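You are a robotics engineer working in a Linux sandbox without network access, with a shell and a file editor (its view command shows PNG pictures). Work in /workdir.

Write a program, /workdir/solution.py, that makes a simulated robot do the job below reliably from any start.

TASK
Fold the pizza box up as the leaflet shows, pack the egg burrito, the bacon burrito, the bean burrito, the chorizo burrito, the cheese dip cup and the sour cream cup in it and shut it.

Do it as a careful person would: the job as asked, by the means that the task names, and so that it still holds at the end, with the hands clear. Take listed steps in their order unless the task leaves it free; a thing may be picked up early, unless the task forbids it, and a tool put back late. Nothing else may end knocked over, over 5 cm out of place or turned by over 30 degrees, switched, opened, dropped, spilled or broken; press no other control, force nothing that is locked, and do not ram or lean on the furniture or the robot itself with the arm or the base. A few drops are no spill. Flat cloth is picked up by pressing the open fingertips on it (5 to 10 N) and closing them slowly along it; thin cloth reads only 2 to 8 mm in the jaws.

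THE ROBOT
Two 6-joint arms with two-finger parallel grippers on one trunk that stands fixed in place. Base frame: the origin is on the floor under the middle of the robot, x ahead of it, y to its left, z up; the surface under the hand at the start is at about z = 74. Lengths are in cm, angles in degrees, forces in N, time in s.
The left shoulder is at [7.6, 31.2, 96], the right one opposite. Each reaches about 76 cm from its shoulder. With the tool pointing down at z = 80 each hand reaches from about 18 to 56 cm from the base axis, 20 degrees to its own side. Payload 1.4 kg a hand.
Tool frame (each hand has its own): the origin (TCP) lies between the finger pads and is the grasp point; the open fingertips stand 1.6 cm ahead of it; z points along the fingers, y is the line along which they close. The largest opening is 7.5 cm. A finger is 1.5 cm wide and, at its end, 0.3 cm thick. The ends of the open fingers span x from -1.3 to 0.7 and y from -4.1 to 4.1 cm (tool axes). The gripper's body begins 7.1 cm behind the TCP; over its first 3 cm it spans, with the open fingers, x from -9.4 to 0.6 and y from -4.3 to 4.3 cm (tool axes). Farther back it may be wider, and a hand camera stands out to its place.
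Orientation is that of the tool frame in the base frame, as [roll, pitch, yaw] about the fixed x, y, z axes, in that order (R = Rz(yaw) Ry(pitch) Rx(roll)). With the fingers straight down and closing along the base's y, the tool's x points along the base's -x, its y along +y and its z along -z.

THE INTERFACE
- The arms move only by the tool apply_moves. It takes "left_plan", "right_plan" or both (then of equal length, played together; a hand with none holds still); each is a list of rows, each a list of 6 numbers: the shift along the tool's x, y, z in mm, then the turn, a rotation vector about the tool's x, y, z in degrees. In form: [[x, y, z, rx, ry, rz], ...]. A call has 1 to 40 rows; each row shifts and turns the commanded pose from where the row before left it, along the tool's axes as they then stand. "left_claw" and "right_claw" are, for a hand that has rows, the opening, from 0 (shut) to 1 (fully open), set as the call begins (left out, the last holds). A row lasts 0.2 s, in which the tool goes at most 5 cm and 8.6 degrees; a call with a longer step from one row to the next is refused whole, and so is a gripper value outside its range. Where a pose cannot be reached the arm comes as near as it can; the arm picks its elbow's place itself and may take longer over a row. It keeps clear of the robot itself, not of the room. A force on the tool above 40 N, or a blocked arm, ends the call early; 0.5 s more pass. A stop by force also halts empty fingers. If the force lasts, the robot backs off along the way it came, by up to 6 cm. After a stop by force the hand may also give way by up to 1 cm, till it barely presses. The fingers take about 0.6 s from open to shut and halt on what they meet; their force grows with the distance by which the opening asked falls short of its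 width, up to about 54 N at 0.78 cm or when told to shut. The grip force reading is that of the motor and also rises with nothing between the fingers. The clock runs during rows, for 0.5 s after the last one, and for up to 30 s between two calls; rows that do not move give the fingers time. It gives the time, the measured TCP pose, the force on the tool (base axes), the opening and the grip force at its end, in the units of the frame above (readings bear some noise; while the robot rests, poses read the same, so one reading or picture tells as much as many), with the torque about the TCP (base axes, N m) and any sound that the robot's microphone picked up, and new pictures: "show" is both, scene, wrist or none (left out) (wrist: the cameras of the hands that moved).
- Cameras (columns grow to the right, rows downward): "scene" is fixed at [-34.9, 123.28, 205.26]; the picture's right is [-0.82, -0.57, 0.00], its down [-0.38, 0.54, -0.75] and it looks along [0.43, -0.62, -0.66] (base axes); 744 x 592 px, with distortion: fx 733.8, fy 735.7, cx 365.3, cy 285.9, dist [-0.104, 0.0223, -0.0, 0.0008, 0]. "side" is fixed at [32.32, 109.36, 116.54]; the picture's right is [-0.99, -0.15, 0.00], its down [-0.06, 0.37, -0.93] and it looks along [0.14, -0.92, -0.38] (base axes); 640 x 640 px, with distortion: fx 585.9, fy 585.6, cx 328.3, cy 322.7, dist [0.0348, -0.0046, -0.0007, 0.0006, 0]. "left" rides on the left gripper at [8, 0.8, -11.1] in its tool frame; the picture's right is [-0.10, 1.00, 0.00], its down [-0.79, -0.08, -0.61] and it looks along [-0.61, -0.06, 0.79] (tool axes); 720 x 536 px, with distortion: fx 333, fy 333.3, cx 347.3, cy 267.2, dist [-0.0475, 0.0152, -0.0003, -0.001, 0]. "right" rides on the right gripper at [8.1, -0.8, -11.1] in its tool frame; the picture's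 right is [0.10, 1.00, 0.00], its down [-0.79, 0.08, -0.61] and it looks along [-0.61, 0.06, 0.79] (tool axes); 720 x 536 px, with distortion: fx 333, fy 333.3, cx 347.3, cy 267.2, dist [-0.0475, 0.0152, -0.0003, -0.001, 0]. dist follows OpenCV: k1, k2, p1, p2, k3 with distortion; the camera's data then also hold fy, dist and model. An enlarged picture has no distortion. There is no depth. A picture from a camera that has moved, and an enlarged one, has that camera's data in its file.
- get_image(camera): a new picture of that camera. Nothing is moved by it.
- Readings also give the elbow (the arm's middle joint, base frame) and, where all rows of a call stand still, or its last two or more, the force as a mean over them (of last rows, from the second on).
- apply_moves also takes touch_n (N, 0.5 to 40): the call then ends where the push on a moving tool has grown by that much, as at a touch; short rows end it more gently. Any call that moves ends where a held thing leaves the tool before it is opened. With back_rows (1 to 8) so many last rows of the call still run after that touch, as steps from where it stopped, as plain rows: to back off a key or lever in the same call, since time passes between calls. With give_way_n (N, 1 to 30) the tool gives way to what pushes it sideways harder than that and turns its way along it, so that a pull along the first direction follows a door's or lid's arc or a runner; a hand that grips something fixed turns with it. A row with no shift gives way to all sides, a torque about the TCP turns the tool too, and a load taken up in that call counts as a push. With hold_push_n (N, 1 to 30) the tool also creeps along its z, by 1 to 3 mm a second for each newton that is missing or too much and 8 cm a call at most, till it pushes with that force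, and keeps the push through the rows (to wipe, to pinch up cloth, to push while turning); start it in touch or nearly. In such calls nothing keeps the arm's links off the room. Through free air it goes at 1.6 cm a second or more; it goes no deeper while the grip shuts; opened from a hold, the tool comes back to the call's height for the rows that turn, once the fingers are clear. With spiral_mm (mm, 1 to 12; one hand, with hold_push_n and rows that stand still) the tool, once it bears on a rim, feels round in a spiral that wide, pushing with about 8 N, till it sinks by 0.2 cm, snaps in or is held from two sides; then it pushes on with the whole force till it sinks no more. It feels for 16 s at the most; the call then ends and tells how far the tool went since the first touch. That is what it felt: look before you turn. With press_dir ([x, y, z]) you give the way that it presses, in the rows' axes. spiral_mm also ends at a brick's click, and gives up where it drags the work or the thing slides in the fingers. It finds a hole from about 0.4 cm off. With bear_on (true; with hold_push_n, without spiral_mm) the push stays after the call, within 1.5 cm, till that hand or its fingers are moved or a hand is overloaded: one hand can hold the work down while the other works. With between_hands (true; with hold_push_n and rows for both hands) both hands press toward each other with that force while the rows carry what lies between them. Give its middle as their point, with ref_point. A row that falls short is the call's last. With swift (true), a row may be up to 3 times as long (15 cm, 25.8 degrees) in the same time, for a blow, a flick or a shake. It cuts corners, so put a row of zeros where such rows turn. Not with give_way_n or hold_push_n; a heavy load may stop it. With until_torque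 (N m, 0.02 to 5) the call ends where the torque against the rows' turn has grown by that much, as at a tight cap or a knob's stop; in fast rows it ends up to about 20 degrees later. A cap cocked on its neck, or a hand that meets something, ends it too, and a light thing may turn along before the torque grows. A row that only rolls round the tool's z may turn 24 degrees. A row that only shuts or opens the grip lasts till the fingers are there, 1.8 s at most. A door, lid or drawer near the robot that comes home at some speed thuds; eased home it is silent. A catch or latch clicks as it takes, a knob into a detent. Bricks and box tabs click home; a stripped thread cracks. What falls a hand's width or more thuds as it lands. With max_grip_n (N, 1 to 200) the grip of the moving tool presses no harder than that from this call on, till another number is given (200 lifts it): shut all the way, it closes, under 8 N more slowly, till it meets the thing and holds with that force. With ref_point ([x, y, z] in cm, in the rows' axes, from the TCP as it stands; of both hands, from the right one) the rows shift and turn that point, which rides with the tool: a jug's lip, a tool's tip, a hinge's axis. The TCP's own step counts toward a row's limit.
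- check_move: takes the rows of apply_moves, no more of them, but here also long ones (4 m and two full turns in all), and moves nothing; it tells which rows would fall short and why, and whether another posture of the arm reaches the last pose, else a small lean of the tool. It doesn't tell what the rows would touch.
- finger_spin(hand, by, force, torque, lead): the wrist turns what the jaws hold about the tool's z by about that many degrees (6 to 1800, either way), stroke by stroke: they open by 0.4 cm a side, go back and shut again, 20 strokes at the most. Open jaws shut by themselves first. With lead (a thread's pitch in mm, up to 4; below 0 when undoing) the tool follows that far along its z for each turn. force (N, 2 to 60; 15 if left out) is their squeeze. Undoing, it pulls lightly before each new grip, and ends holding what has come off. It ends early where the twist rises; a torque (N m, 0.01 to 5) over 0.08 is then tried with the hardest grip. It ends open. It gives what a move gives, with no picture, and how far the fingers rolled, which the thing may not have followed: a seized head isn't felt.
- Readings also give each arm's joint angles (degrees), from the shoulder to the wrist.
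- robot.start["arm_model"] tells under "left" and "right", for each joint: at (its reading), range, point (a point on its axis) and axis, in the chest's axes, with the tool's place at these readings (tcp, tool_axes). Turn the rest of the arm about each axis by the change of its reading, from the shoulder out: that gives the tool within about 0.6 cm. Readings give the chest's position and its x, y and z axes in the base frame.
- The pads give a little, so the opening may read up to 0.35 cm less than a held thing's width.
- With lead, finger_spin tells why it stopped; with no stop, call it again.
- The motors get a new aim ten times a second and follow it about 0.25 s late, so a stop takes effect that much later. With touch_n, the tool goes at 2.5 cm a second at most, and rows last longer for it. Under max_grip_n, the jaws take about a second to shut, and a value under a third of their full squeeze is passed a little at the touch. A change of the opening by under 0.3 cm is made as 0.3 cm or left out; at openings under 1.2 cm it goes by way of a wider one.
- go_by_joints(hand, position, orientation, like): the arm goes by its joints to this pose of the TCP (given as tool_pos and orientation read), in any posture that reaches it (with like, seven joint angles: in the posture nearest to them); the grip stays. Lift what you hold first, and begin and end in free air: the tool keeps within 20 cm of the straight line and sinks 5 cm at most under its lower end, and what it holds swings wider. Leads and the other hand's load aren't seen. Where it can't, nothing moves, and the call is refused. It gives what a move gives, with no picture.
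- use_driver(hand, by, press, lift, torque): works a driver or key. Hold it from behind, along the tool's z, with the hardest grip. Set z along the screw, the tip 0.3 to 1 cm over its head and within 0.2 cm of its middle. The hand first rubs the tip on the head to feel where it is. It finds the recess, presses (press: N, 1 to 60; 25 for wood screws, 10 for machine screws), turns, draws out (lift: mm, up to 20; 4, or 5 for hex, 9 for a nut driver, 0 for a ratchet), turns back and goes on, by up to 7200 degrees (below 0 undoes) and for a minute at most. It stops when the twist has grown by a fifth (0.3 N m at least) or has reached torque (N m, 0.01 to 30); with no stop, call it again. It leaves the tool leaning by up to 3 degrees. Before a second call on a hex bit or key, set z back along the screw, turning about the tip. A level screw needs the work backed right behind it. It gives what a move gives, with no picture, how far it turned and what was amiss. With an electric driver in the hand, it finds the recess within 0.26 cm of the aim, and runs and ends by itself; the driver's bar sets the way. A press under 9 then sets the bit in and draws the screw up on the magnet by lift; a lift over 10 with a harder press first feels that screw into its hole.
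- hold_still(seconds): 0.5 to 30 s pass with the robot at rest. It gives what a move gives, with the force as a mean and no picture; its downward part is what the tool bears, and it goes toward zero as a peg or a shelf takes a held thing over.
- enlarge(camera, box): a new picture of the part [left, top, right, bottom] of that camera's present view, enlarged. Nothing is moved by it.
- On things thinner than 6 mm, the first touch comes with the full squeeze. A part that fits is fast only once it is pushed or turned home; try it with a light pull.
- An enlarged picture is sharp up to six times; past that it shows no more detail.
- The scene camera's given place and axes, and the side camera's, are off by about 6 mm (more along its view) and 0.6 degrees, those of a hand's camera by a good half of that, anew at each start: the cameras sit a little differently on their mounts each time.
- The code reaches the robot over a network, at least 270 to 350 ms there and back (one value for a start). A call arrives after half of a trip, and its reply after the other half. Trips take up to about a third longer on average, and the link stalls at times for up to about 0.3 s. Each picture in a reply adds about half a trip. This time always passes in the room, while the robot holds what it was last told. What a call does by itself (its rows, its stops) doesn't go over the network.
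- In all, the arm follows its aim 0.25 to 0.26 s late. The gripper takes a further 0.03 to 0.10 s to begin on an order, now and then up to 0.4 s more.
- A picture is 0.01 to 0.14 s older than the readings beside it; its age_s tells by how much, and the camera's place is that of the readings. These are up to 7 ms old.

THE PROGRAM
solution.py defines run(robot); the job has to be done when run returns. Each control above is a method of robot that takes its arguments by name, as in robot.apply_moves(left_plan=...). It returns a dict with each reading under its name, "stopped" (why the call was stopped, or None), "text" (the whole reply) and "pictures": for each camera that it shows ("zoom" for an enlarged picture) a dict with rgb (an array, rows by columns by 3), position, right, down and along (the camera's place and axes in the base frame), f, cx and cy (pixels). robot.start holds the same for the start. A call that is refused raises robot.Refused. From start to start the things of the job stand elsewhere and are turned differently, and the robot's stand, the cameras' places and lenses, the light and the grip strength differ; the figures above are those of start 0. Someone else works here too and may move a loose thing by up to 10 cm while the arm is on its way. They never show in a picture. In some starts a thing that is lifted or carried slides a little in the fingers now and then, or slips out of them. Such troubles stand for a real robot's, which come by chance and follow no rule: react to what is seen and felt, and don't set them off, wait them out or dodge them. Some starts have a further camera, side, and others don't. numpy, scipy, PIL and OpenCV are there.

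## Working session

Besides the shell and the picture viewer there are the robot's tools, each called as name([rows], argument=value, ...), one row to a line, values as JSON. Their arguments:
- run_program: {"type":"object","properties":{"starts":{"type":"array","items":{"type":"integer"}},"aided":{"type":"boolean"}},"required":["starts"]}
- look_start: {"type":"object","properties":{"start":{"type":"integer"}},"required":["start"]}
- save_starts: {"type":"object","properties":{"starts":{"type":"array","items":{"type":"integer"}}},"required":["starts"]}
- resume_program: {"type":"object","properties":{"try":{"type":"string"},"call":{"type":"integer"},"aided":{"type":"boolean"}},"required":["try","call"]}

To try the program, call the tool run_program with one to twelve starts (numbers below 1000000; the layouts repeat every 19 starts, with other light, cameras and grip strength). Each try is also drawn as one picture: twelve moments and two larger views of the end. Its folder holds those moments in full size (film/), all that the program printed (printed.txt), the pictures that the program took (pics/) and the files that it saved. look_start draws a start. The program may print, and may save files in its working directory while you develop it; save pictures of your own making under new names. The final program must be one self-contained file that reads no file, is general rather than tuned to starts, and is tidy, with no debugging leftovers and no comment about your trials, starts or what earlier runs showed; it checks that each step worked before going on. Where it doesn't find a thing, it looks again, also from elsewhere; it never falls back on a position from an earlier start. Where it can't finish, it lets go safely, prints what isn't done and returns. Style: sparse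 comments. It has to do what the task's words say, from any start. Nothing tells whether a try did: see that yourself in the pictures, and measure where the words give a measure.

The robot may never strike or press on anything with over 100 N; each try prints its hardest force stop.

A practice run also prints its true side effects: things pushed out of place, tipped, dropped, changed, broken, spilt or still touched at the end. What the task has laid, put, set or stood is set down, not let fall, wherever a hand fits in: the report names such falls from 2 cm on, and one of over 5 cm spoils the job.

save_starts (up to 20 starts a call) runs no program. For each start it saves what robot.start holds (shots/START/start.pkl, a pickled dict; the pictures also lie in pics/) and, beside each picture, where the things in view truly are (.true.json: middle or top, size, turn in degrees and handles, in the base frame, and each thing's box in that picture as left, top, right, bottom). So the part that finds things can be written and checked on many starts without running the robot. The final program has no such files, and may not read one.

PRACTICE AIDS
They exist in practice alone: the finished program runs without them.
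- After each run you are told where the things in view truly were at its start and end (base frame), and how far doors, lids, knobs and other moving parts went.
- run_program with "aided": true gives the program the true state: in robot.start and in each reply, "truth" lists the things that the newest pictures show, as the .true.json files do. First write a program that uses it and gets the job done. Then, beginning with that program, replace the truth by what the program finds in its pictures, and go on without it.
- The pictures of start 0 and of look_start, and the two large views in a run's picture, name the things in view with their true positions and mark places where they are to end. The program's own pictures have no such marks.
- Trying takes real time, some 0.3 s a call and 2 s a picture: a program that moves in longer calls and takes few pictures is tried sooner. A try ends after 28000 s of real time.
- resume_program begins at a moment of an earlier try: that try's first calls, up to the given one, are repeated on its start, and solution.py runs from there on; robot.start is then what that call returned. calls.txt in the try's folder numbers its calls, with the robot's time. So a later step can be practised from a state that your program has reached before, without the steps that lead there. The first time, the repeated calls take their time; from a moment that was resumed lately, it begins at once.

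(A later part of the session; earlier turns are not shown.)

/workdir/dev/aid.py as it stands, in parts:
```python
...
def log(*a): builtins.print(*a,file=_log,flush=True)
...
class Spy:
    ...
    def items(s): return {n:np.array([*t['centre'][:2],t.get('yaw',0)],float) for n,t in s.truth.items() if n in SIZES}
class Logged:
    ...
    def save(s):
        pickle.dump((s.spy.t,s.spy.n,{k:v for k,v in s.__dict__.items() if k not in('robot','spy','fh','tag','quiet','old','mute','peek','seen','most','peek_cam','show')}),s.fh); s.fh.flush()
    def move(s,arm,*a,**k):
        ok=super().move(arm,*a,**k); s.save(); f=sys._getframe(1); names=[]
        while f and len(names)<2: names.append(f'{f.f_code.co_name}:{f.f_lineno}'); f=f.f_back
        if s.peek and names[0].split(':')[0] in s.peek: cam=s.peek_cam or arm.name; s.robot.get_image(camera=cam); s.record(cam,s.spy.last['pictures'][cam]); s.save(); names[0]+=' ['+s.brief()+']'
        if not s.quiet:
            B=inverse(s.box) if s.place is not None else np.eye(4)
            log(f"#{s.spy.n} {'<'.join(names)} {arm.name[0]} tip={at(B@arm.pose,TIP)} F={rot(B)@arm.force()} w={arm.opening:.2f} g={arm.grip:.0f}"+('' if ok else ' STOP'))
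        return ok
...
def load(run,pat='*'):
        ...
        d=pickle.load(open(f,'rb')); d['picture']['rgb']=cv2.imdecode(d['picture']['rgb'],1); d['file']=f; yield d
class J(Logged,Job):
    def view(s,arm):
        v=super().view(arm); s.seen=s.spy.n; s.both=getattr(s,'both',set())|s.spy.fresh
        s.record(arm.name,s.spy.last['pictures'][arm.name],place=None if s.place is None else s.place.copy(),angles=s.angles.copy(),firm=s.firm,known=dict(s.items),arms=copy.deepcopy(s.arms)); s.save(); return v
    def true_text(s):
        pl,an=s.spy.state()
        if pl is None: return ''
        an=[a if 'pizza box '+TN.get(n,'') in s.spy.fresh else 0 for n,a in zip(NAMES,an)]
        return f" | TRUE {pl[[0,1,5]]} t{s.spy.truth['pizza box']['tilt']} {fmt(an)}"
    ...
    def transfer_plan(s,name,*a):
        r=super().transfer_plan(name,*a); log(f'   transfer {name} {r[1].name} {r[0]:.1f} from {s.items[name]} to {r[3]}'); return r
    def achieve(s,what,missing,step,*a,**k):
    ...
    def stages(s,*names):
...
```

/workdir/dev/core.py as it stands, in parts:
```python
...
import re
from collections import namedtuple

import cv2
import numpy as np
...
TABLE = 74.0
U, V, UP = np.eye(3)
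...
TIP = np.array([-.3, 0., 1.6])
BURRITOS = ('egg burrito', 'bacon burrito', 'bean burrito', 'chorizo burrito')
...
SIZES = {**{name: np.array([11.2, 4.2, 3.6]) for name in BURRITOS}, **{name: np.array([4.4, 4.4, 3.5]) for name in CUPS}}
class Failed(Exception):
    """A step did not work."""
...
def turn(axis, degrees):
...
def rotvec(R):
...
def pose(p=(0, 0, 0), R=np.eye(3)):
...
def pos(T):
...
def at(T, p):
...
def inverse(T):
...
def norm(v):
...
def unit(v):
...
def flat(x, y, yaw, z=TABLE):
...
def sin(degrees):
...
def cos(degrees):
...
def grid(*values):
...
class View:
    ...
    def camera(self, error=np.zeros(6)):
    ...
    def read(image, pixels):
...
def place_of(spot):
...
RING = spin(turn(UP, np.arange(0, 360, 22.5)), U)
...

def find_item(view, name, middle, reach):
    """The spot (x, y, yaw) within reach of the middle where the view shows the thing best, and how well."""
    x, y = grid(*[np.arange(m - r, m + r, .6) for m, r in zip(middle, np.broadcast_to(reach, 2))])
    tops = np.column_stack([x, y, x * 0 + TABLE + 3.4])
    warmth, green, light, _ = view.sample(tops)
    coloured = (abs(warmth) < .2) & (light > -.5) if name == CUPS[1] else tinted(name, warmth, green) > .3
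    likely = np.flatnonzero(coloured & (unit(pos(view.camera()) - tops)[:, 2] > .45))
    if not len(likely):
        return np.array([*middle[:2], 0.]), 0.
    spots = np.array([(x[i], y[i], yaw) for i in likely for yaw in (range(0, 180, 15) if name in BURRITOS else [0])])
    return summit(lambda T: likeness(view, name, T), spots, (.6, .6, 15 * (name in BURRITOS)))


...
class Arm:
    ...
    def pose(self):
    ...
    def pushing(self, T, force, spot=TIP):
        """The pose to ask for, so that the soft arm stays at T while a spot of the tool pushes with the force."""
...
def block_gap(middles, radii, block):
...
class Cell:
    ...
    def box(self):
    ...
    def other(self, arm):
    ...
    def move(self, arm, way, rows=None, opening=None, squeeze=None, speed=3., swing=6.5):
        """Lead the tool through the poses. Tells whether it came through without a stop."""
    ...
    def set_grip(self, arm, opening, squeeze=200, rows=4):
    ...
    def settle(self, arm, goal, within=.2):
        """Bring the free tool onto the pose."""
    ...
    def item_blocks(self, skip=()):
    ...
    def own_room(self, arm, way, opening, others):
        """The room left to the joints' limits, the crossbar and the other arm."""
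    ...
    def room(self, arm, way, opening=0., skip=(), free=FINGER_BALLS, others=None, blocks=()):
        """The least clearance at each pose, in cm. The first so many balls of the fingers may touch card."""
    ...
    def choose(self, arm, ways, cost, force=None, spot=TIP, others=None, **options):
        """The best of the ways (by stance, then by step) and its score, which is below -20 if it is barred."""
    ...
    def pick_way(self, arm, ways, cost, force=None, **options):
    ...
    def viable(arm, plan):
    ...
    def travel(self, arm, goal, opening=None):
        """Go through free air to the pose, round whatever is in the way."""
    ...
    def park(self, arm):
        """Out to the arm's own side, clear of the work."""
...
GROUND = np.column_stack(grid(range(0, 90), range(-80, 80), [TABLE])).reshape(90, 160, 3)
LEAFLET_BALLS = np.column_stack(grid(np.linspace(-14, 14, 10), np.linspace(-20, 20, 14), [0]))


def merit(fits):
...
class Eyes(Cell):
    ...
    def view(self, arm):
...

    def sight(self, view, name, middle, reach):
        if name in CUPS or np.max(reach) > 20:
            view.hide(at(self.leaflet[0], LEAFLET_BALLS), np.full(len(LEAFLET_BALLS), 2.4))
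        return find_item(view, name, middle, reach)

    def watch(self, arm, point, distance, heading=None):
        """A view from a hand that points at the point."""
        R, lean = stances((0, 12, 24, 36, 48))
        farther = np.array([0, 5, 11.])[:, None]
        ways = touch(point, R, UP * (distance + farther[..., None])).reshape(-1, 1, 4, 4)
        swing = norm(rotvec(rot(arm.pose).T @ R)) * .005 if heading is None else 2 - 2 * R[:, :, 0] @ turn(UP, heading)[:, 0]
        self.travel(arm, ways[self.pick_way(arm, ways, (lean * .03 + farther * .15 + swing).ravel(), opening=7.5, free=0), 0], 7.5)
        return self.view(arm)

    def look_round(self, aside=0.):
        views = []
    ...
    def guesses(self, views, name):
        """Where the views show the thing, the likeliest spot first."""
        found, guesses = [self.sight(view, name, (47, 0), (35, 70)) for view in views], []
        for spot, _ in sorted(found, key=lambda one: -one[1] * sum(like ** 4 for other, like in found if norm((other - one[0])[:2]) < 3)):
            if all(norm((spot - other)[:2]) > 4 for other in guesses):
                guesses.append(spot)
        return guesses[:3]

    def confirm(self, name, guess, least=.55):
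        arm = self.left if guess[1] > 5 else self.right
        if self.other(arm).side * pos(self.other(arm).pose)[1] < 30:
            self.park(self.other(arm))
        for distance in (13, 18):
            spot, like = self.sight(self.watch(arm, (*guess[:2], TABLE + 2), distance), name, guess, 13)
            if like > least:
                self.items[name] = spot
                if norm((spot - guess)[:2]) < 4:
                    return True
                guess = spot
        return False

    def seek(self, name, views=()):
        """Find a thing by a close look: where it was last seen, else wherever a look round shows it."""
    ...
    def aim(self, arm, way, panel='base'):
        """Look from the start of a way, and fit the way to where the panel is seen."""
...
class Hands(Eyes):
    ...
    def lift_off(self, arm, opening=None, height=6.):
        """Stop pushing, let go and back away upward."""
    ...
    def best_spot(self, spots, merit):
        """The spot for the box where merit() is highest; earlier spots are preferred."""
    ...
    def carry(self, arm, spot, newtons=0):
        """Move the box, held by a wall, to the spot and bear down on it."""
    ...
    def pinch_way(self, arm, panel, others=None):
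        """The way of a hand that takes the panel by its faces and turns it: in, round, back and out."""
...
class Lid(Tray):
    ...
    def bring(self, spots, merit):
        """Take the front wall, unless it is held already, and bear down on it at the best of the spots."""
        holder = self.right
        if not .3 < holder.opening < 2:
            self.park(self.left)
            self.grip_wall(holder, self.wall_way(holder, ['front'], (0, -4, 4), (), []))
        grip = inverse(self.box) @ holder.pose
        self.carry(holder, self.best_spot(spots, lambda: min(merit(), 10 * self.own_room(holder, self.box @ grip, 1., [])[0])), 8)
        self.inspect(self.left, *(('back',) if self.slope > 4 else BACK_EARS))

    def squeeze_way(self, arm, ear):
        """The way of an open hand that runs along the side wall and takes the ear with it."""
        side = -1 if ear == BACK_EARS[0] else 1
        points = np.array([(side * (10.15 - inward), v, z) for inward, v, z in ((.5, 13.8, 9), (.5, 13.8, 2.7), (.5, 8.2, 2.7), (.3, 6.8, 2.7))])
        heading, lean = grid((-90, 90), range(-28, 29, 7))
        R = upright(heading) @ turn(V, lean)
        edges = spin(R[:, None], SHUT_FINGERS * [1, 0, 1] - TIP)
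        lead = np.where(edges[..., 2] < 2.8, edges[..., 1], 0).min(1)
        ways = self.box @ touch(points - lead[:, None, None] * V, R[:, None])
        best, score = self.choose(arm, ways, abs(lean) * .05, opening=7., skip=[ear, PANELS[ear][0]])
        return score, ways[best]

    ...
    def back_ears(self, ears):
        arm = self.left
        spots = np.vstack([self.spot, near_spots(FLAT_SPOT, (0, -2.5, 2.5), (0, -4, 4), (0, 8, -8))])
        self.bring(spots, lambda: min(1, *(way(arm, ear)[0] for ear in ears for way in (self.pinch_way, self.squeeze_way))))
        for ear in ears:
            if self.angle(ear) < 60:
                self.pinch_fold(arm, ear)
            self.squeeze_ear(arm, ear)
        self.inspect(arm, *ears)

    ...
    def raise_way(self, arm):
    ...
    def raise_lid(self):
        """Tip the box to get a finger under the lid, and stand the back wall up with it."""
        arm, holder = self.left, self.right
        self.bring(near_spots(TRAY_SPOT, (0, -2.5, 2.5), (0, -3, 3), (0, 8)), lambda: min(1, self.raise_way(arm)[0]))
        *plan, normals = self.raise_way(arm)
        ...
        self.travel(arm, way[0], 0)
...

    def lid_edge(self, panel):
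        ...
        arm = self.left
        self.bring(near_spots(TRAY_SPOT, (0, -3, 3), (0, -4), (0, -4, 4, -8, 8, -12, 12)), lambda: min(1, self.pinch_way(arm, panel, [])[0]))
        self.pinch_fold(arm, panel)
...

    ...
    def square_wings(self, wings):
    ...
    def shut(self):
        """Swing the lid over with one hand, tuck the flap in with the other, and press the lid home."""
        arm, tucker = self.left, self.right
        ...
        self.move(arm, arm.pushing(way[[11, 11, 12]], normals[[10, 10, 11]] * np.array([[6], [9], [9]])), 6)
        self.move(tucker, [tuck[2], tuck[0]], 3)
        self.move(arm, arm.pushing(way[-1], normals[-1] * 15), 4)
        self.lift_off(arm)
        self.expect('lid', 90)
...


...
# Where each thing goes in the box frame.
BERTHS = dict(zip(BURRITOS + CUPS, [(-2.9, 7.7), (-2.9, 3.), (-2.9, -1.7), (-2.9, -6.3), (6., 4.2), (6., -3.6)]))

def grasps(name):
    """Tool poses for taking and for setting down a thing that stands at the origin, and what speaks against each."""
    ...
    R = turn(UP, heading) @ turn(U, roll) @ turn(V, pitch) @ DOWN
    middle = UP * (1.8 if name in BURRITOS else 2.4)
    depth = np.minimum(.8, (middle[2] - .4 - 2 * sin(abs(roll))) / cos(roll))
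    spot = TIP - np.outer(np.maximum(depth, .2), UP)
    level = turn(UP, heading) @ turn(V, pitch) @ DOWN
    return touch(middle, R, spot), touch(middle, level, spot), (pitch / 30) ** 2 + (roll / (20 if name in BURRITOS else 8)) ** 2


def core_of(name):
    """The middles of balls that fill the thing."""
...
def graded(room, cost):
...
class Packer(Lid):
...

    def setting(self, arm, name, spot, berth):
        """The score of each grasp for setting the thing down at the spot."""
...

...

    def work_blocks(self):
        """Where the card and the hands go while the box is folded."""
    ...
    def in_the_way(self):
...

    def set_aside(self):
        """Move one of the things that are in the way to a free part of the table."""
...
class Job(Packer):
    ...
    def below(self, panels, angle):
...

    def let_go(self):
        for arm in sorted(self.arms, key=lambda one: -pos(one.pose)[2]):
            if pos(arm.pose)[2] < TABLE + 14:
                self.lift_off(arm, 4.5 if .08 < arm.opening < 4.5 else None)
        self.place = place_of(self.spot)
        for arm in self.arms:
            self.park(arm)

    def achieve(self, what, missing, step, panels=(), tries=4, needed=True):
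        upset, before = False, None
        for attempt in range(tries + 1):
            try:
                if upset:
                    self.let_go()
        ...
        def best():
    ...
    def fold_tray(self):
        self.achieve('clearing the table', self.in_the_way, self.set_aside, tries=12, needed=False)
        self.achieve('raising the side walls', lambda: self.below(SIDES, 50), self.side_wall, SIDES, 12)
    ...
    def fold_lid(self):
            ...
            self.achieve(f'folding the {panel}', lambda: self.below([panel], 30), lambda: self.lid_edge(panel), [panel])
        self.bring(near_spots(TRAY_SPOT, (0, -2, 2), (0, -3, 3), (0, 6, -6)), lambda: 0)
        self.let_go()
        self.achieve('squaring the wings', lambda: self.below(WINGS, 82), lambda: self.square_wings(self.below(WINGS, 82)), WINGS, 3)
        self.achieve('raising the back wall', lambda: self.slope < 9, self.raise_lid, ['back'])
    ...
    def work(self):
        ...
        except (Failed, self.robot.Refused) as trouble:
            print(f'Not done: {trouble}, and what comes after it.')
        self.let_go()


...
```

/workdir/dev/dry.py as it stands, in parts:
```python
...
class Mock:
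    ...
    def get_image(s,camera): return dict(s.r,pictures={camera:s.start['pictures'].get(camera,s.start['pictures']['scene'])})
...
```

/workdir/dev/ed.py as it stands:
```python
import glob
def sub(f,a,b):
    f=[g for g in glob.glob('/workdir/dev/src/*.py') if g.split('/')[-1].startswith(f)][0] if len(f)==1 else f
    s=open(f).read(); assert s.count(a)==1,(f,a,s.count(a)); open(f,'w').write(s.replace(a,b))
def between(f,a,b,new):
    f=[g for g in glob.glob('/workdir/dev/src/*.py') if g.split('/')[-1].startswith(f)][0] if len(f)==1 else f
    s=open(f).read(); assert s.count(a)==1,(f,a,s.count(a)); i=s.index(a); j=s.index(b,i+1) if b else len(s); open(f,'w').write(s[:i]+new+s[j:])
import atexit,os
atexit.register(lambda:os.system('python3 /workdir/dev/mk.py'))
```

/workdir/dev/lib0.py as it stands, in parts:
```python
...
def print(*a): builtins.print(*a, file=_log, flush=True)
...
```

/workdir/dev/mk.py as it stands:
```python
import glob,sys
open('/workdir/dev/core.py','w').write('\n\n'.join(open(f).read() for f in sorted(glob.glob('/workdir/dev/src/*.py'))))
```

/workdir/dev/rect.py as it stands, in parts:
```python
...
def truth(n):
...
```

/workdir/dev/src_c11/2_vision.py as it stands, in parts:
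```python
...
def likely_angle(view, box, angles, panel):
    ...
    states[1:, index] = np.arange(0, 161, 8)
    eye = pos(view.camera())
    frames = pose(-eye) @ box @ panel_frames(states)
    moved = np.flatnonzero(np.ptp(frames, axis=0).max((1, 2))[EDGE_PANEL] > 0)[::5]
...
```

```bash
cd /workdir; dev/lg 078_start7 602:685 'overfold|choose|square_wings|AIM' | sed -E 's/fs=90 ns=90 ffe=90//; s/front=90 top=90 inner=90//; s/\[\(.*\)\]//; s/<square_wings//' | cut -c1-130 | awk 'NR<48'
```

```text
== 078_start7
 choose sweep_way l 1.4 z=[-0.32, -0.56, -0.77] x=[-0.1, 0.82, -0.56]
 choose sweep_way l 2.6 z=[0.32, -0.56, -0.77] x=[-0.94, -0.1, -0.32]
 choose lid_press_way r 1.0 z=[0.0, 0.21, -0.98] x=[-1.0, 0.0, 0.0]
#604 square_wings<<lambda> r tip=[-2.5 18.2 0.4] F=[-1.3 -0.5 -24.8] w=0.00 g=38
 choose sweep_way l 1.4 z=[-0.32, -0.56, -0.77] x=[-0.1, 0.82, -0.56]
#607 AIM l  [38.7 -11.4 0.5] b=[0. 0. 0.1]  fbe=92 nfe=90 nbe=85  back=8 lid=2 fw=51 nw=57 flap=56 | TRUE [37.8 -11.7 -1. ] t8 ns=
#608 settle<overfold l tip=[-17.3 29.3 4.7] F=[0.1 -0. 0.5] w=0.00 g=36
#609 settle<overfold l tip=[-16.8 29.2 4.5] F=[0.5 0.2 1.8] w=0.00 g=36
#610 settle<overfold l tip=[-16.9 29.1 4.6] F=[0.7 0.3 1.9] w=0.00 g=36
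#611 overfold l tip=[-15.2 28.9 4.6] F=[1.3 0.8 2. ] w=0.00 g=36
#612 overfold l tip=[-15.1 29.2 4.8] F=[1.6 0.5 0.8] w=0.00 g=36
#613 overfold l tip=[-13.3 29.1 5.8] F=[2.3 0.2 0.5] w=0.00 g=36
#614 overfold l tip=[-11.6 29. 6.2] F=[2.9 0.1 0.1] w=0.00 g=36
#615 overfold l tip=[-10.5 28.9 6.4] F=[3.3 0.1 -0.2] w=0.00 g=36
#616 overfold l tip=[-9.7 29. 6.3] F=[3.4 0.3 -0.3] w=0.00 g=36
#617 overfold l tip=[-8.8 29.1 5.9] F=[3.8 0.4 -0.3] w=0.00 g=37
#618 overfold l tip=[-8.4 29.1 5.6] F=[3.5 0.5 -1. ] w=0.00 g=36
#619 overfold l tip=[-8.3 29.1 5.6] F=[3.8 0.4 -3. ] w=0.00 g=36
#620 overfold l tip=[-8.2 29.2 5.6] F=[4.8 0.7 -3.1] w=0.00 g=36
#621 overfold l tip=[-8.2 29.2 5.5] F=[4.5 0.8 -5.7] w=0.00 g=36
#622 overfold l tip=[-8. 29.2 5.4] F=[5.2 1.2 -6.1] w=0.00 g=36
#623 overfold l tip=[-8.1 29.2 5.4] F=[4.5 1.2 -5.9] w=0.00 g=36
#624 overfold l tip=[-8.1 29.2 5.4] F=[4.4 1.3 -6.2] w=0.00 g=36
#625 overfold l tip=[-8.1 29.2 5.4] F=[4.1 1.3 -6.6] w=0.00 g=36
#626 overfold l tip=[-8.1 29.2 5.4] F=[4.4 1.4 -6.1] w=0.00 g=36
#627 overfold l tip=[-8.1 29.1 5.4] F=[4.2 1.4 -6.2] w=0.00 g=36
#628 overfold l tip=[-13. 28.9 5.8] F=[-0. 0.2 -0.7] w=0.00 g=36
#629 lift_off<overfold l tip=[-13.2 28.9 5.9] F=[-0.1 0. -0.2] w=0.00 g=36
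#630 lift_off<overfold l tip=[-13. 27.8 12.7] F=[0.4 0. 0.4] w=0.00 g=36
 choose sweep_way l 2.5 z=[0.32, -0.56, -0.77] x=[-0.94, -0.1, -0.32]
#632 AIM l  [39.1 -11.1 0. ] b=[-0. -0. -0.4]  fbe=91 nfe=90 nbe=85  back=8 lid=2 fw=50 nw=87 flap=55 | TRUE [37.8 -11.7 -1. ] t8 
#633 settle<overfold l tip=[16. 29.2 4.5] F=[-0.1 -0.1 0.6] w=0.00 g=37
#634 settle<overfold l tip=[16.2 29.2 4.6] F=[-0.2 -0.1 0.5] w=0.00 g=36
#635 overfold l tip=[14.5 29.1 4.5] F=[-0.8 0.2 0.8] w=0.00 g=37
#636 overfold l tip=[14.1 29.1 4.8] F=[-1.5 0.4 0.6] w=0.00 g=36
#637 overfold l tip=[12.7 29. 5.6] F=[-2. 0.5 0.9] w=0.00 g=36
#638 overfold l tip=[11.6 28.9 6. ] F=[-2.7 0.7 1.1] w=0.00 g=36
#639 overfold l tip=[10.5 28.9 6.3] F=[-3.5 1.1 1.4] w=0.00 g=36
#640 overfold l tip=[9.7 29. 6.3] F=[-4. 1. 1.1] w=0.00 g=37
#641 overfold l tip=[9.1 29.1 6.2] F=[-4.3 1. 1.2] w=0.00 g=36
#642 overfold l tip=[8.9 29. 6.1] F=[-5.8 1.7 1.4] w=0.00 g=37
#643 overfold l tip=[8.6 29.1 5.9] F=[-5.9 1.9 0.1] w=0.00 g=36
#644 overfold l tip=[5.8 29.4 5.3] F=[-2.9 0.3 -2.3] w=0.00 g=36
#645 overfold l tip=[3.7 29.7 3.6] F=[1.5 -1. -2.6] w=0.00 g=36
#646 overfold l tip=[11.3 29. 5.4] F=[1.5 -0.3 -0.5] w=0.00 g=36
#647 lift_off<overfold l tip=[11.2 29. 5.4] F=[0.3 -0.1 -0.4] w=0.00 g=36
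```

```bash
cd /workdir; for s in 0 2 9 11 14 17; do dev/lg 078_start$s 0:9999 'STEP|LOOK' | grep -A1 'squaring the wings' | grep LOOK | sed -E 's/.*b=\[[^]]*\]//; s/fs=90 ns=90 ffe=90//; s/front=90 top=90 inner=90//' | cut -c1-200; done; dev/lg 078_start11 0:9999 'STEP|STAGE|ALLD' | cut -c1-80
```

```text
  fbe=94 nfe=90 nbe=89  back=2 lid=2 fw=88 nw=95 flap=56 | TRUE [39.1 -10.5 1. ] t0 ns=89 fbe=93 nfe=90 nbe=94 top=78 back=4 fw=89 nw=95 flap=58
  fbe=93 nfe=90 nbe=82  back=3 lid=2 fw=89 nw=80 flap=56 | TRUE [37.9 -10.4 1. ] t0 ffe=90 fbe=93 nfe=90 nbe=94 front=90 top=84 inner=96 back=6 lid=-2 fw
  fbe=93 nfe=90 nbe=82  lid=2 fw=89 nw=91 flap=56 | TRUE [38. -10.4 1. ] t0 ns=90 fbe=93 nfe=90 nbe=94 front=90 top=83 inner=96 back=3 lid=-2 fw=90 nw=93 
  fbe=87 nfe=90 nbe=85  lid=2 fw=88 nw=81 flap=57 | TRUE [37.2 -10.5 0. ] t0 ffe=90 fbe=93 nfe=90 nbe=94 front=90 top=77 inner=102 back=4 lid=-2 fw=89 nw
  fbe=87 nfe=90 nbe=85  lid=2 fw=88 nw=91 flap=56 | TRUE [37.2 -10.5 0. ] t0 ns=89 fbe=93 nfe=90 nbe=94 front=90 top=77 inner=102 back=3 lid=-2 fw=89 nw=
  fbe=91 nfe=90 nbe=84  back=2 lid=2 fw=87 nw=81 flap=56 | TRUE [37.8 -10.4 1. ] t0 ffe=90 fbe=92 nfe=90 nbe=94 front=90 top=81 inner=98 back=5 lid=-2 fw
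  fbe=91 nfe=90 nbe=83  lid=2 fw=87 nw=92 flap=56 | TRUE [37.8 -10.4 1. ] t0 ns=89 fbe=92 nfe=90 nbe=94 front=90 top=81 inner=98 back=3 lid=-2 fw=88 nw=9
  fbe=91 nfe=90 nbe=83  lid=2 fw=83 nw=93 flap=57 | TRUE [38.9 -10.8 0. ] t0 ns=89 fbe=93 nfe=90 nbe=93 front=90 top=79 inner=100 fw=83 nw=93 flap=59
  fbe=86 nfe=90 nbe=85  back=3 lid=2 fw=56 nw=90 flap=57 | TRUE [39. -10.9 0. ] t0 fbe=93 nfe=90 nbe=94 front=90 top=79 inner=100 back=6 lid=-2 fw=58 nw=90
  fbe=86 nfe=90 nbe=85  lid=2 fw=86 nw=90 flap=56 | TRUE [39. -10.9 0. ] t0 ns=89 fbe=93 nfe=90 nbe=94 front=90 top=79 inner=100 back=3 lid=-2 fw=88 nw=9
== 078_start11
STAGE explore #2 t=2
STAGE fold_tray #50 t=141
STEP clearing the table #50 t=141 cpu=30
STEP clearing the table #66 t=176 cpu=33
STEP raising the side walls #80 t=211 cpu=34
STEP raising the side walls #106 t=268 cpu=37
STEP raising the side walls #133 t=328 cpu=40
STEP raising the side walls #175 t=450 cpu=53
STEP moving the box #218 t=556 cpu=64
STEP squaring the side walls #232 t=591 cpu=67
STEP folding the front ears #289 t=711 cpu=88
STEP raising the front wall #316 t=795 cpu=96
STEP locking the front wall #337 t=860 cpu=99
STAGE fold_lid #376 t=947
STEP folding the back ears #376 t=947 cpu=105
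STEP raising the back wall #434 t=1078 cpu=114
STEP folding the near wing #454 t=1144 cpu=129
STEP folding the far wing #473 t=1194 cpu=136
STEP folding the flap #490 t=1240 cpu=142
STEP squaring the wings #517 t=1310 cpu=151
STEP squaring the wings #574 t=1432 cpu=167
STEP raising the back wall #606 t=1520 cpu=178
STAGE fill #636 t=1609
STEP packing the egg burrito #636 t=1609 cpu=193
STEP packing the bacon burrito #655 t=1647 cpu=195
STEP packing the bean burrito #673 t=1682 cpu=196
STEP packing the chorizo burrito #691 t=1717 cpu=197
STEP packing the cheese dip cup #708 t=1753 cpu=199
STEP packing the sour cream cup #724 t=1790 cpu=203
STAGE close #740 t=1829
STEP shutting the box #740 t=1829 cpu=206
ALLDONE #764 t=1891 cpu=211
```

```bash
cd /workdir; ls runs/078_start11 | grep -v -E 'look_|insp_'; cat runs/078_start11/printed.txt | tail; dev/lg 078_start11 740:999 'LOOK|shut' | cut -c1-330 | tail -8; python3 - <<'EOF'
import pickle,glob
d=pickle.load(open(sorted(glob.glob('/workdir/runs/078_start11/look_*.pkl'))[-1],'rb')); print(d['truth'],d['raw'],d['items'])
EOF
```

```text
calls.txt
film
film.png
log.txt
pics
printed.txt
solution.py
state.pkl
text.txt
#749 settle<shut r tip=[0.1 -14.8 7.7] F=[0.1 -0.5 0.4] w=0.00 g=39
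#751 shut [[38.2 -11.3 1. ] t0 front=90 top=79 inner=100 lid=73 fw=88 flap=101]<logged r tip=[0.1 -8.9 6.1] F=[-0.5 2.3 3.6] w=0.00 g=38
#753 shut [[38.1 -11.1 1. ] t0 front=90 top=78 inner=101 lid=94 fw=88 flap=86]<logged l tip=[3.7 1.8 5.7] F=[-0.3 -1.7 -9.4] w=0.00 g=43
#755 shut [[38.1 -11.1 1. ] t0 fbe=90 top=78 back=88 lid=94 fw=88 flap=86]<logged r tip=[0.2 -17.9 12. ] F=[-0. -0.1 0.7] w=0.00 g=39
#757 shut [[38.1 -11.1 1. ] t0 fbe=90 top=78 back=88 lid=94 fw=88 flap=86]<logged l tip=[3.6 1.9 5.5] F=[-0.5 -1.3 -15.2] w=0.00 g=43
#758 lift_off<shut l tip=[3.8 1.7 6. ] F=[-0.5 -0. -2.2] w=0.00 g=42
#759 lift_off<shut l tip=[3.3 2.1 11.6] F=[-0.2 -0.3 -2.2] w=0.00 g=43
#764 LOOK r [(306, 2), (372, 3)] [39.3 -11.6 0.1] b=[0. 0. 0.1] fs=90 ns=90 ffe=90 fbe=92 nfe=90 nbe=79 front=90 top=90 inner=90 back=86 lid=92 fw=88 nw=92 flap=90 | TRUE [38.1 -11.1 1. ] t0 ns=90 ffe=90 nfe=90 front=90 top=78 inner=101 lid=94 nw=91 flap=86Traceback (most recent call last):
  File "<stdin>", line 2, in <module>
ModuleNotFoundError: No module named 'core'
```

```bash
cd /workdir; cp -r dev/src dev/src_c14; dev/py - <<'EOF'
from ed import *
# vision: leaflet exclusion by line of sight
sub('2','def find_item(view, name, middle, reach):','''def on_leaflet(leaflet, eye, points):
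    """Whether what shows at the points from the eye would be the leaflet."""
    eye, points = at(inverse(leaflet[0]), eye), at(inverse(leaflet[0]), points)
    hits = eye + (points - eye) * eye[2] / np.maximum(eye[2] - points[:, 2:], 1e-6)
    return (points[:, 2] < 3) & (abs(hits[:, :2]) < leaflet[1][:2] + .5).all(1)


def find_item(view, name, middle, reach, leaflet):''')
sub('2',"likely = np.flatnonzero(coloured & (unit(pos(view.camera()) - tops)[:, 2] > .45))",
"eye = pos(view.camera())\n    likely = np.flatnonzero(coloured & (unit(eye - tops)[:, 2] > .45) & ~on_leaflet(leaflet, eye, tops))")
between('5','    def sight(self','    def watch(self','')
sub('5',"LEAFLET_BALLS = np.column_stack(grid(np.linspace(-14, 14, 10), np.linspace(-20, 20, 14), [0]))\n","")
sub('5',"self.sight(view, name, (47, 0), (35, 70))","find_item(view, name, (47, 0), (35, 70), self.leaflet)")
sub('5',"self.sight(self.watch(arm, (*guess[:2], TABLE + 2), distance), name, guess, 13)","find_item(self.watch(arm, (*guess[:2], TABLE + 2), distance), name, guess, 13, self.leaflet)")
between('5',"        swing = norm(rotvec(rot(arm.pose).T @ R)) * .005","        return self.view(arm)\n\n    def look_round",'''        if heading is None:
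            steep = unit(pos(ways @ arm.mount) - point)[..., 2].reshape(len(farther), -1)
            cost = norm(rotvec(rot(arm.pose).T @ R)) * .004 + 6 * (1 - steep)
        else:
            cost = 2 - 2 * R[:, :, 0] @ turn(UP, heading)[:, 0]
        self.travel(arm, ways[self.pick_way(arm, ways, (lean * .03 + farther * .15 + cost).ravel(), opening=7.5, free=0), 0], 7.5)
''')
# bring
sub('8','''        self.carry(holder, self.best_spot(spots, lambda: min(merit(), 10 * self.own_room(holder, self.box @ grip, 1., [])[0])), 8)''',
'''        spot = self.best_spot(spots, lambda: min(1, merit([self.box @ grip]), 10 * self.own_room(holder, self.box @ grip, 1., [])[0]))
        self.carry(holder, spot, 8)''')
sub('8','''"""Take the front wall, unless it is held already, and bear down on it at the best of the spots."""''','''"""Take the front wall, unless it is held already, and bear down on it where merit(the holder's poses) is best."""''')
sub('8','def squeeze_way(self, arm, ear):','def squeeze_way(self, arm, ear, others=None):')
sub('8','self.choose(arm, ways, abs(lean) * .05, opening=7., skip=[ear','self.choose(arm, ways, abs(lean) * .05, others=others, opening=7., skip=[ear')
sub('8',"lambda: min(1, *(way(arm, ear)[0] for ear in ears for way in (self.pinch_way, self.squeeze_way))))","lambda held: min(way(arm, ear, held)[0] for ear in ears for way in (self.pinch_way, self.squeeze_way)))")
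sub('8',"lambda: min(1, self.raise_way(arm)[0]))","lambda held: self.raise_way(arm)[0])")
sub('8',"lambda: min(1, self.pinch_way(arm, panel, [])[0]))","lambda held: self.pinch_way(arm, panel, held)[0])")
sub('z',"(0, 6, -6)), lambda: 0)","(0, 6, -6)), lambda held: 0)")
sub('z',"self.square_wings(self.below(WINGS, 82)), WINGS, 3)","self.square_wings(self.below(WINGS, 82)), WINGS, 3, False)")
# let go
between('z','    def let_go','    def achieve','''    def let_go(self):
        """Both hands off the work; one that the other is in the way of gets a second turn."""
        for arm in sorted(self.arms, key=lambda one: -pos(one.pose)[2]) * 2:
            if arm.load is not None:
                self.put_back(arm)
            if pos(arm.pose)[2] < TABLE + 9:
                with suppress(Failed):
                    self.lift_off(arm, 4.5 if .08 < arm.opening < 4.5 else None)
        self.place = place_of(self.spot)
        for arm in self.arms:
            self.park(arm)

''')
sub('1',"from collections import namedtuple\n","from collections import namedtuple\nfrom contextlib import suppress\n")
EOF
grep -n "load" dev/src/*.py | grep -v loaded
```

```text
dev/src/3_arm.py:32:        self.load, self.mount, self.astray = None, None, False
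dev/src/3_arm.py:113:        if self.load is not None:
dev/src/3_arm.py:114:            parts.append((frames[-1], self.load))
dev/src/4_cell.py:76:            elif 'held thing left' in reply['stopped'] and arm.load is None:
dev/src/9_pack.py:74:        arm.load = np.column_stack([at(inverse(hold), core_of(name)), np.full(len(core_of(name)), 2.2)])
dev/src/9_pack.py:92:            if arm.load is None or arm.opening > 3:
dev/src/9_pack.py:95:        held, arm.load = arm.opening > 3, None
dev/src/z_job.py:12:            if arm.load is not None:
```

```bash
cd /workdir; dev/py - <<'EOF'
from ed import *
between('z','    def let_go','    def achieve','''    def let_go(self):
        """Both hands off the work; one that the other is in the way of gets a second turn."""
        low = [arm for arm in sorted(self.arms, key=lambda one: -pos(one.pose)[2]) if pos(arm.pose)[2] < TABLE + 14]
        for arm in low * 2:
            with suppress(Failed):
                if arm in low:
                    self.lift_off(arm, 4.5 if .08 < arm.opening < 4.5 else None)
                    low.remove(arm)
        if self.place is not None:
            self.place = place_of(self.spot)
        for arm in self.arms:
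            self.park(arm)

''')
sub('z',"""            print(f'Not done: {trouble}, and what comes after it.')
        self.let_go()""","""            print(f'Not done: {trouble}, and what comes after it.')
        with suppress(Failed, self.robot.Refused):
            self.let_go()""")
sub('9',"[(-2.9, 7.7), (-2.9, 3.), (-2.9, -1.7), (-2.9, -6.3),","[(-2.9, 7.6), (-2.9, 3.), (-2.9, -1.6), (-2.9, -6.2),")
between('9',"    middle = UP * (1.8","    level = turn",'''    middle = UP * (1.8 if name in BURRITOS else 2.4)
    depth = np.minimum(.8, (1.65 - 2 * sin(abs(roll))) / cos(roll)) if name in BURRITOS else 1 / cos(pitch)
    spot = TIP - np.outer(depth, UP)
''')
between('9',"    def setting(self","    def work_blocks",'''    def ease(self, name):
        return max(self.taking(arm, name, self.items[name]).max() for arm in self.arms)

    def setting(self, arm, name, rests, berth):
        """The score of each of the tool's poses for setting the thing down."""
        ways = pose(np.outer([8, .9] if berth else [4, 0], UP)) @ rests[:, None]
        skip = [name, *(self.packed if berth else ())]
        return graded(self.room(arm, ways, 4.7 if berth else 6., skip=skip, free=6 * berth, others=[]).min(1), 0)

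    def transfer_plan(self, name, spots, berth):
        """The best hand, grasp, spot and last pose for moving the thing; earlier spots are preferred."""
        (holds, rests, _), plans = grasps(name), []
        for arm in self.arms:
            taking = self.taking(arm, name, self.items[name])
            few = np.argsort(-taking)[:400]
            for i, spot in enumerate(spots if taking.max() > -60 else ()):
                for extra in (0, 180) if name in BURRITOS else range(0, 360, 45):
                    ends = flat(*spot + UP * extra) @ rests[few]
                    scores = taking[few] + self.setting(arm, name, ends, berth) - i * .1
                    plans.append((scores.max(), arm, holds[few[scores.argmax()]], spot, ends[scores.argmax()]))
        score, arm, *plan = max(plans, key=lambda one: one[0], default=(-99, self.right))
        return arm, *self.viable(arm, (score, plan))

    def recheck(self, arm, name):
        """Look at the thing from the hand that is about to take it."""
        view, known = self.view(arm), self.items[name]
        spot, like = find_item(view, name, known, 12, self.leaflet)
        change = np.array([*(spot - known)[:2], (spot[2] - known[2] + 90) % 180 - 90])
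        line = unit(pos(view.camera()) - (*known[:2], TABLE + 3))
        if line[2] < .7 and like < .55:
            return
        if like < .3 or norm(change / [1, 1, 8]) > 3:
            self.seek(name)
            raise Failed(f'the {name} has moved')
        if line[2] < .7:
            # A grazing view tells little about the distance.
            along = unit(line * [1, 1, 0])
            change -= along * (change @ along) * (1 - line[2] ** 2)
        self.items[name] = known + change

    def take(self, arm, name, hold):
        """Grip the thing. A hand that is rolled sets its lower finger on the table and slides it up to the thing."""
        self.travel(arm, flat(*self.items[name]) @ hold @ pose(UP * -7), 7.)
        arm.bias = np.zeros(3)
        self.recheck(arm, name)
        grip = flat(*self.items[name]) @ hold
        rolled = abs(grip[2, 1]) > .3
        across = grip[:3, 1] * np.sign(grip[2, 1]) * rolled
        outward = unit(across * [1, 1, 0])
        above = pose(across * 1.5 - outward * 1.8) @ grip @ pose(UP * -3.5)
        self.move(arm, above @ pose(UP * -.5), opening=7. if rolled else 6.2)
        self.settle(arm, above)
        self.move(arm, arm.goal @ pose(UP * 3.5), 6)
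        if rolled:
            self.move(arm, pose(outward * 2.4) @ arm.goal, 6)
        self.move(arm, arm.pushing(pose(outward * .6) @ grip, -UP * 1.5) if rolled else arm.goal, 9, 0, 5.5)
        arm.load = np.column_stack([at(inverse(hold), core_of(name)), np.full(len(core_of(name)), 2.2)])

    def deliver(self, arm, end, berth):
        """Lift the held thing and lower it at its end pose. Tells whether it got there."""
        with suppress(Failed):
            if self.move(arm, pose(UP * 3) @ arm.pose, 5) and arm.opening > 3:
                self.travel(arm, pose(UP * (8 if berth else 3)) @ end)
                self.settle(arm, pose(UP * (3.9 if berth else 3.1)) @ (self.aim(arm, end) if berth else end))
                return arm.opening > 3 and self.move(arm, pose(UP * -3) @ arm.goal, 5)
        return False

    def transfer(self, name, spots, berth=False):
        if self.ease(name) < .5:
            self.seek(name)
        arm, hold, spot, end = self.transfer_plan(name, spots, berth)
        self.park(self.other(arm))
        self.take(arm, name, hold)
        source = self.items.pop(name)
        done = self.deliver(arm, end, berth)
        if not done and arm.opening > 3:
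            self.deliver(arm, flat(*source) @ hold, False)
        arm.load, self.items[name] = None, spot if done else np.array([*pos(arm.pose)[:2], source[2]])
        self.set_grip(arm, arm.opening + .7 if done and berth else 6.2)
        self.move(arm, pose(UP * 7) @ arm.goal, 4)
        if not done:
            self.seek(name)
            raise Failed(f'the {name} did not get to its place')
        return arm

''')
between('9',"    def set_aside",None,'''    def set_aside(self, name, blocks):
        """Move the thing to a free part of the table within easy reach, outside the blocks."""
        side = 1 if self.items[name][1] > 8 else -1
        spots = np.column_stack(grid(range(24, 60, 2), np.arange(20, 68, 2) * side, range(0, 180, 30 if name in BURRITOS else 180)))
        cores = at(flat(*spots.T)[:, None], core_of(name))
        gap = np.min([block_gap(cores, 2.2, block) for block in [self.leaflet, *self.item_blocks([name])]], 0)
        outside = np.min([block_gap(cores, 2.2, block) for block in blocks], 0)
        x, y, _ = np.moveaxis(at(flat(*spots.T)[:, None], RING * 7.5) - GROUND[0, 0], -1, 0).round().astype(int)
        cost = (np.maximum(abs(norm(spots[:, :2] - (6, 30 * side)) - 40) - 5, 0) * .2 + norm(spots[:, :2] - self.items[name][:2]) * .04
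                + np.maximum(4.5 - gap, 0) * 3 + np.maximum(1.5 - outside, 0) * 4
                + np.maximum(12 - self.bare[x, y].sum(1), 0) ** 2 * .5 + 100 * (gap < 1))
        self.transfer(name, spots[np.argsort(cost)[:12:2]])

    def clear_one(self):
        self.set_aside(max(self.in_the_way(), key=self.ease), self.work_blocks())

    def berth(self, name):
        return np.array([*at(self.box, np.array([*BERTHS[name], 0]))[:2], self.place[5]])

    def pack(self, name):
        """Put the thing in its berth; one that is hard to reach is first fetched nearer and taken anew."""
        if self.ease(name) < -1:
            self.set_aside(name, [(self.box @ pose(V * 9.5), np.array([15, 27, 9]))])
        arm = self.transfer(name, [self.berth(name)], True)
        if find_item(self.view(arm), name, self.items[name], 2.5, self.leaflet)[1] < .1:
            self.seek(name)
        if norm((self.items[name] - self.berth(name))[:2]) < 2.5:
            self.packed.append(name)
''')
sub('z',"self.in_the_way, self.set_aside,","self.in_the_way, self.clear_one,")
# seat the front wall once more while the lid is held down
sub('8',"""        self.move(tucker, [tuck[2], tuck[0]], 3)
        self.move(arm, arm.pushing(way[-1], normals[-1] * 15), 4)
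""","""        self.move(tucker, pose(UP * 1.5) @ tuck[-2], 3)
        self.move(arm, arm.pushing(way[-1], normals[-1] * 15), 4)
        rim = pose(self.box[:3, 1] * .5 - UP * .8) @ tuck[-2]
        self.settle(tucker, pose(UP * 1.2) @ rim)
        self.move(tucker, tucker.pushing(np.array([rim] * 3), np.outer((-8, -24, 0), UP)), 5)
        self.move(tucker, tuck[0], 3)
""")
sub('8','and press the lid home."""','and press the lid and the front wall home."""')
EOF
python3 - <<'EOF'
import re
p='/workdir/dev/aid.py'; s=open(p).read()
s=s.replace("""r=super().transfer_plan(name,*a); log(f'   transfer {name} {r[1].name} {r[0]:.1f} from {s.items[name]} to {r[3]}'); return r""",
"""r=super().transfer_plan(name,*a); G=flat(*s.items[name])@r[1]; log(f'   transfer {name} {r[0].name} ease={s.ease(name):.1f} z={G[:3,2].round(2).tolist()} roll={G[2,1]:.2f} from {s.items[name]} to {r[2]} | TRUE {s.spy.items().get(name)}'); return r
    def transfer(s,name,*a):
        try: return super().transfer(name,*a)
        finally:
            s.robot.get_image(camera='scene'); t=s.spy.truth.get(name,{}); log(f'#{s.spy.n} PUT {name} {s.items.get(name)} | TRUE {t.get("centre")} {t.get("yaw")} t{t.get("tilt")}'); s.save()""")
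s=s.replace("class J(Logged,Job):","""_find=core.find_item
def _logged_find(view,name,middle,reach,leaflet):
    r=_find(view,name,middle,reach,leaflet)
    if np.max(reach)<13: log(f'   FIND {name} {reach} {r[0]} like={r[1]:.2f} el={unit(pos(view.camera())-(*middle[:2],77))[2]:.2f} was {middle}')
    return r
core.find_item=_logged_find
class J(Logged,Job):
    limit=2900""")
s=s.replace("ok=super().move(arm,*a,**k); s.save();","""if s.spy.t>getattr(s,'limit',1e9): raise KeyboardInterrupt('time')
        ok=super().move(arm,*a,**k); s.save();""")
s=s.replace("'most','peek_cam','show')","'most','peek_cam','show','limit')")
open(p,'w').write(s)
EOF
cat > solution.py <<'EOF'
import sys; sys.path.insert(0,'/workdir/dev')
from aid import *
class T(J):
    def far(s):
        for name in SIZES:
            log(name,s.items[name],'ease',round(s.ease(name),1))
            if s.ease(name)<.5:
                was=s.items[name].copy()
                s.achieve('fetching '+name,lambda: s.ease(name)<.5,lambda: s.set_aside(name,s.work_blocks()[:1]),tries=3,needed=False)
def run(robot):
    s=T(robot); s.peek=('take',); s.peek_cam='scene'; s.limit=600
    s.stages('explore','far')
EOF
python3 -m pyflakes dev/core.py 2>/dev/null | head; python3 -c "import sys; sys.path.insert(0,'dev'); import core"; cat dev/lab.py | head -60
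```

```text
"""offline planning helper"""
import sys,time; sys.path.insert(0,'/workdir/dev')
from core import *
np.set_printoptions(suppress=True,precision=1,linewidth=200)
def leaf(x,y,a): return (flat(x,y,a)@pose(R=turn(V,-60))@pose((15.5,0,0)),np.array([15.5,21.3,.3]))
class Off(Job):
    def __init__(s,place,up=(),foot=(60,0,0),**angles):
        s.left,s.right=s.arms=Arm('left'),Arm('right'); s.items={}; s.leaflet=leaf(*foot); s.angles=np.zeros(len(NAMES)); s.random=np.random.default_rng(0); s.firm=(); s.packed=[]; s.edge=(0,15); s.misses=0; s.clicks=0
        s.place=place_of(place)
        for a in s.arms: a.aim=a.reading=pose((27,46*a.side,100),DOWN)
        for n in up: s.expect(n,90)
        for n,a in angles.items(): s.expect(n.replace('_',' '),a)
    def why(s,arm,way,opening=0,skip=()):
        q,slack=arm.joints(way); m,r=arm.balls(q,opening)
        print('q',q[[0,len(q)//2,-1]].round().tolist()); print('slack',slack); print('bar',block_gap(m,r,CROSSBAR)); print('table',(m[...,4:,2]-r[4:]).min(-1)-74); print('leaf',block_gap(m,r,s.leaflet))
        for n,b in zip([n for n in NAMES if n not in skip],s.panel_blocks(skip)):
            g=block_gap(m[...,FINGER_BALLS:,:],r[FINGER_BALLS:],b)
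            if g.min()<1: print(n,g)
TRAY=SIDES+FRONT_EARS+FRONT+BACK_EARS
def zx(T): return f'z={np.round(T[:3,2],2).tolist()} x={np.round(T[:3,0],2).tolist()}'
class Dry(Off):
    """follows every command exactly; no pictures"""
    def play(s,arm,aims,options):
        arm.aim=arm.reading=aims[-1]; c=options.get(arm.name+'_claw'); s.n=getattr(s,'n',0)+1
        if c is not None: arm.opening=c*7.5 or (.8 if 'max_grip_n' in options and options['max_grip_n']<100 else 0)
        z=at(np.array(aims),TIP)[:,2].min()-TABLE
        return {'stopped':None}
    def take_over(s,arm): arm.astray=False
    def view(s,arm): return None
    def aim(s,arm,way,panel='base'): s.frame(panel); return way
    def inspect(s,arm,*panels):
        arm.mount=pose((8,0,-11),turn(V,-37)@turn(UP,90)); s.spread(panels); s.overlook(arm,panels,[]); print('  inspect',arm.name,panels,s.spot)
    def choose(s,arm,ways,*a,**k):
        b,sc=super().choose(arm,ways,*a,**k); f=sys._getframe(1)
        if f.f_code.co_name=='pick_way': f=f.f_back
        if sc<0 and not getattr(s,'mute',0): print('   choose',f.f_code.co_name,arm.name,round(sc,1))
        return b,sc
    def best_spot(s,*a):
        s.mute=1; t=time.time(); r=super().best_spot(*a); s.mute=0; print('   spot',r,round(time.time()-t,1),'s'); return r
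    def achieve(s,what,*a,**k): print(what); return super().achieve(what,*a,**k)
```

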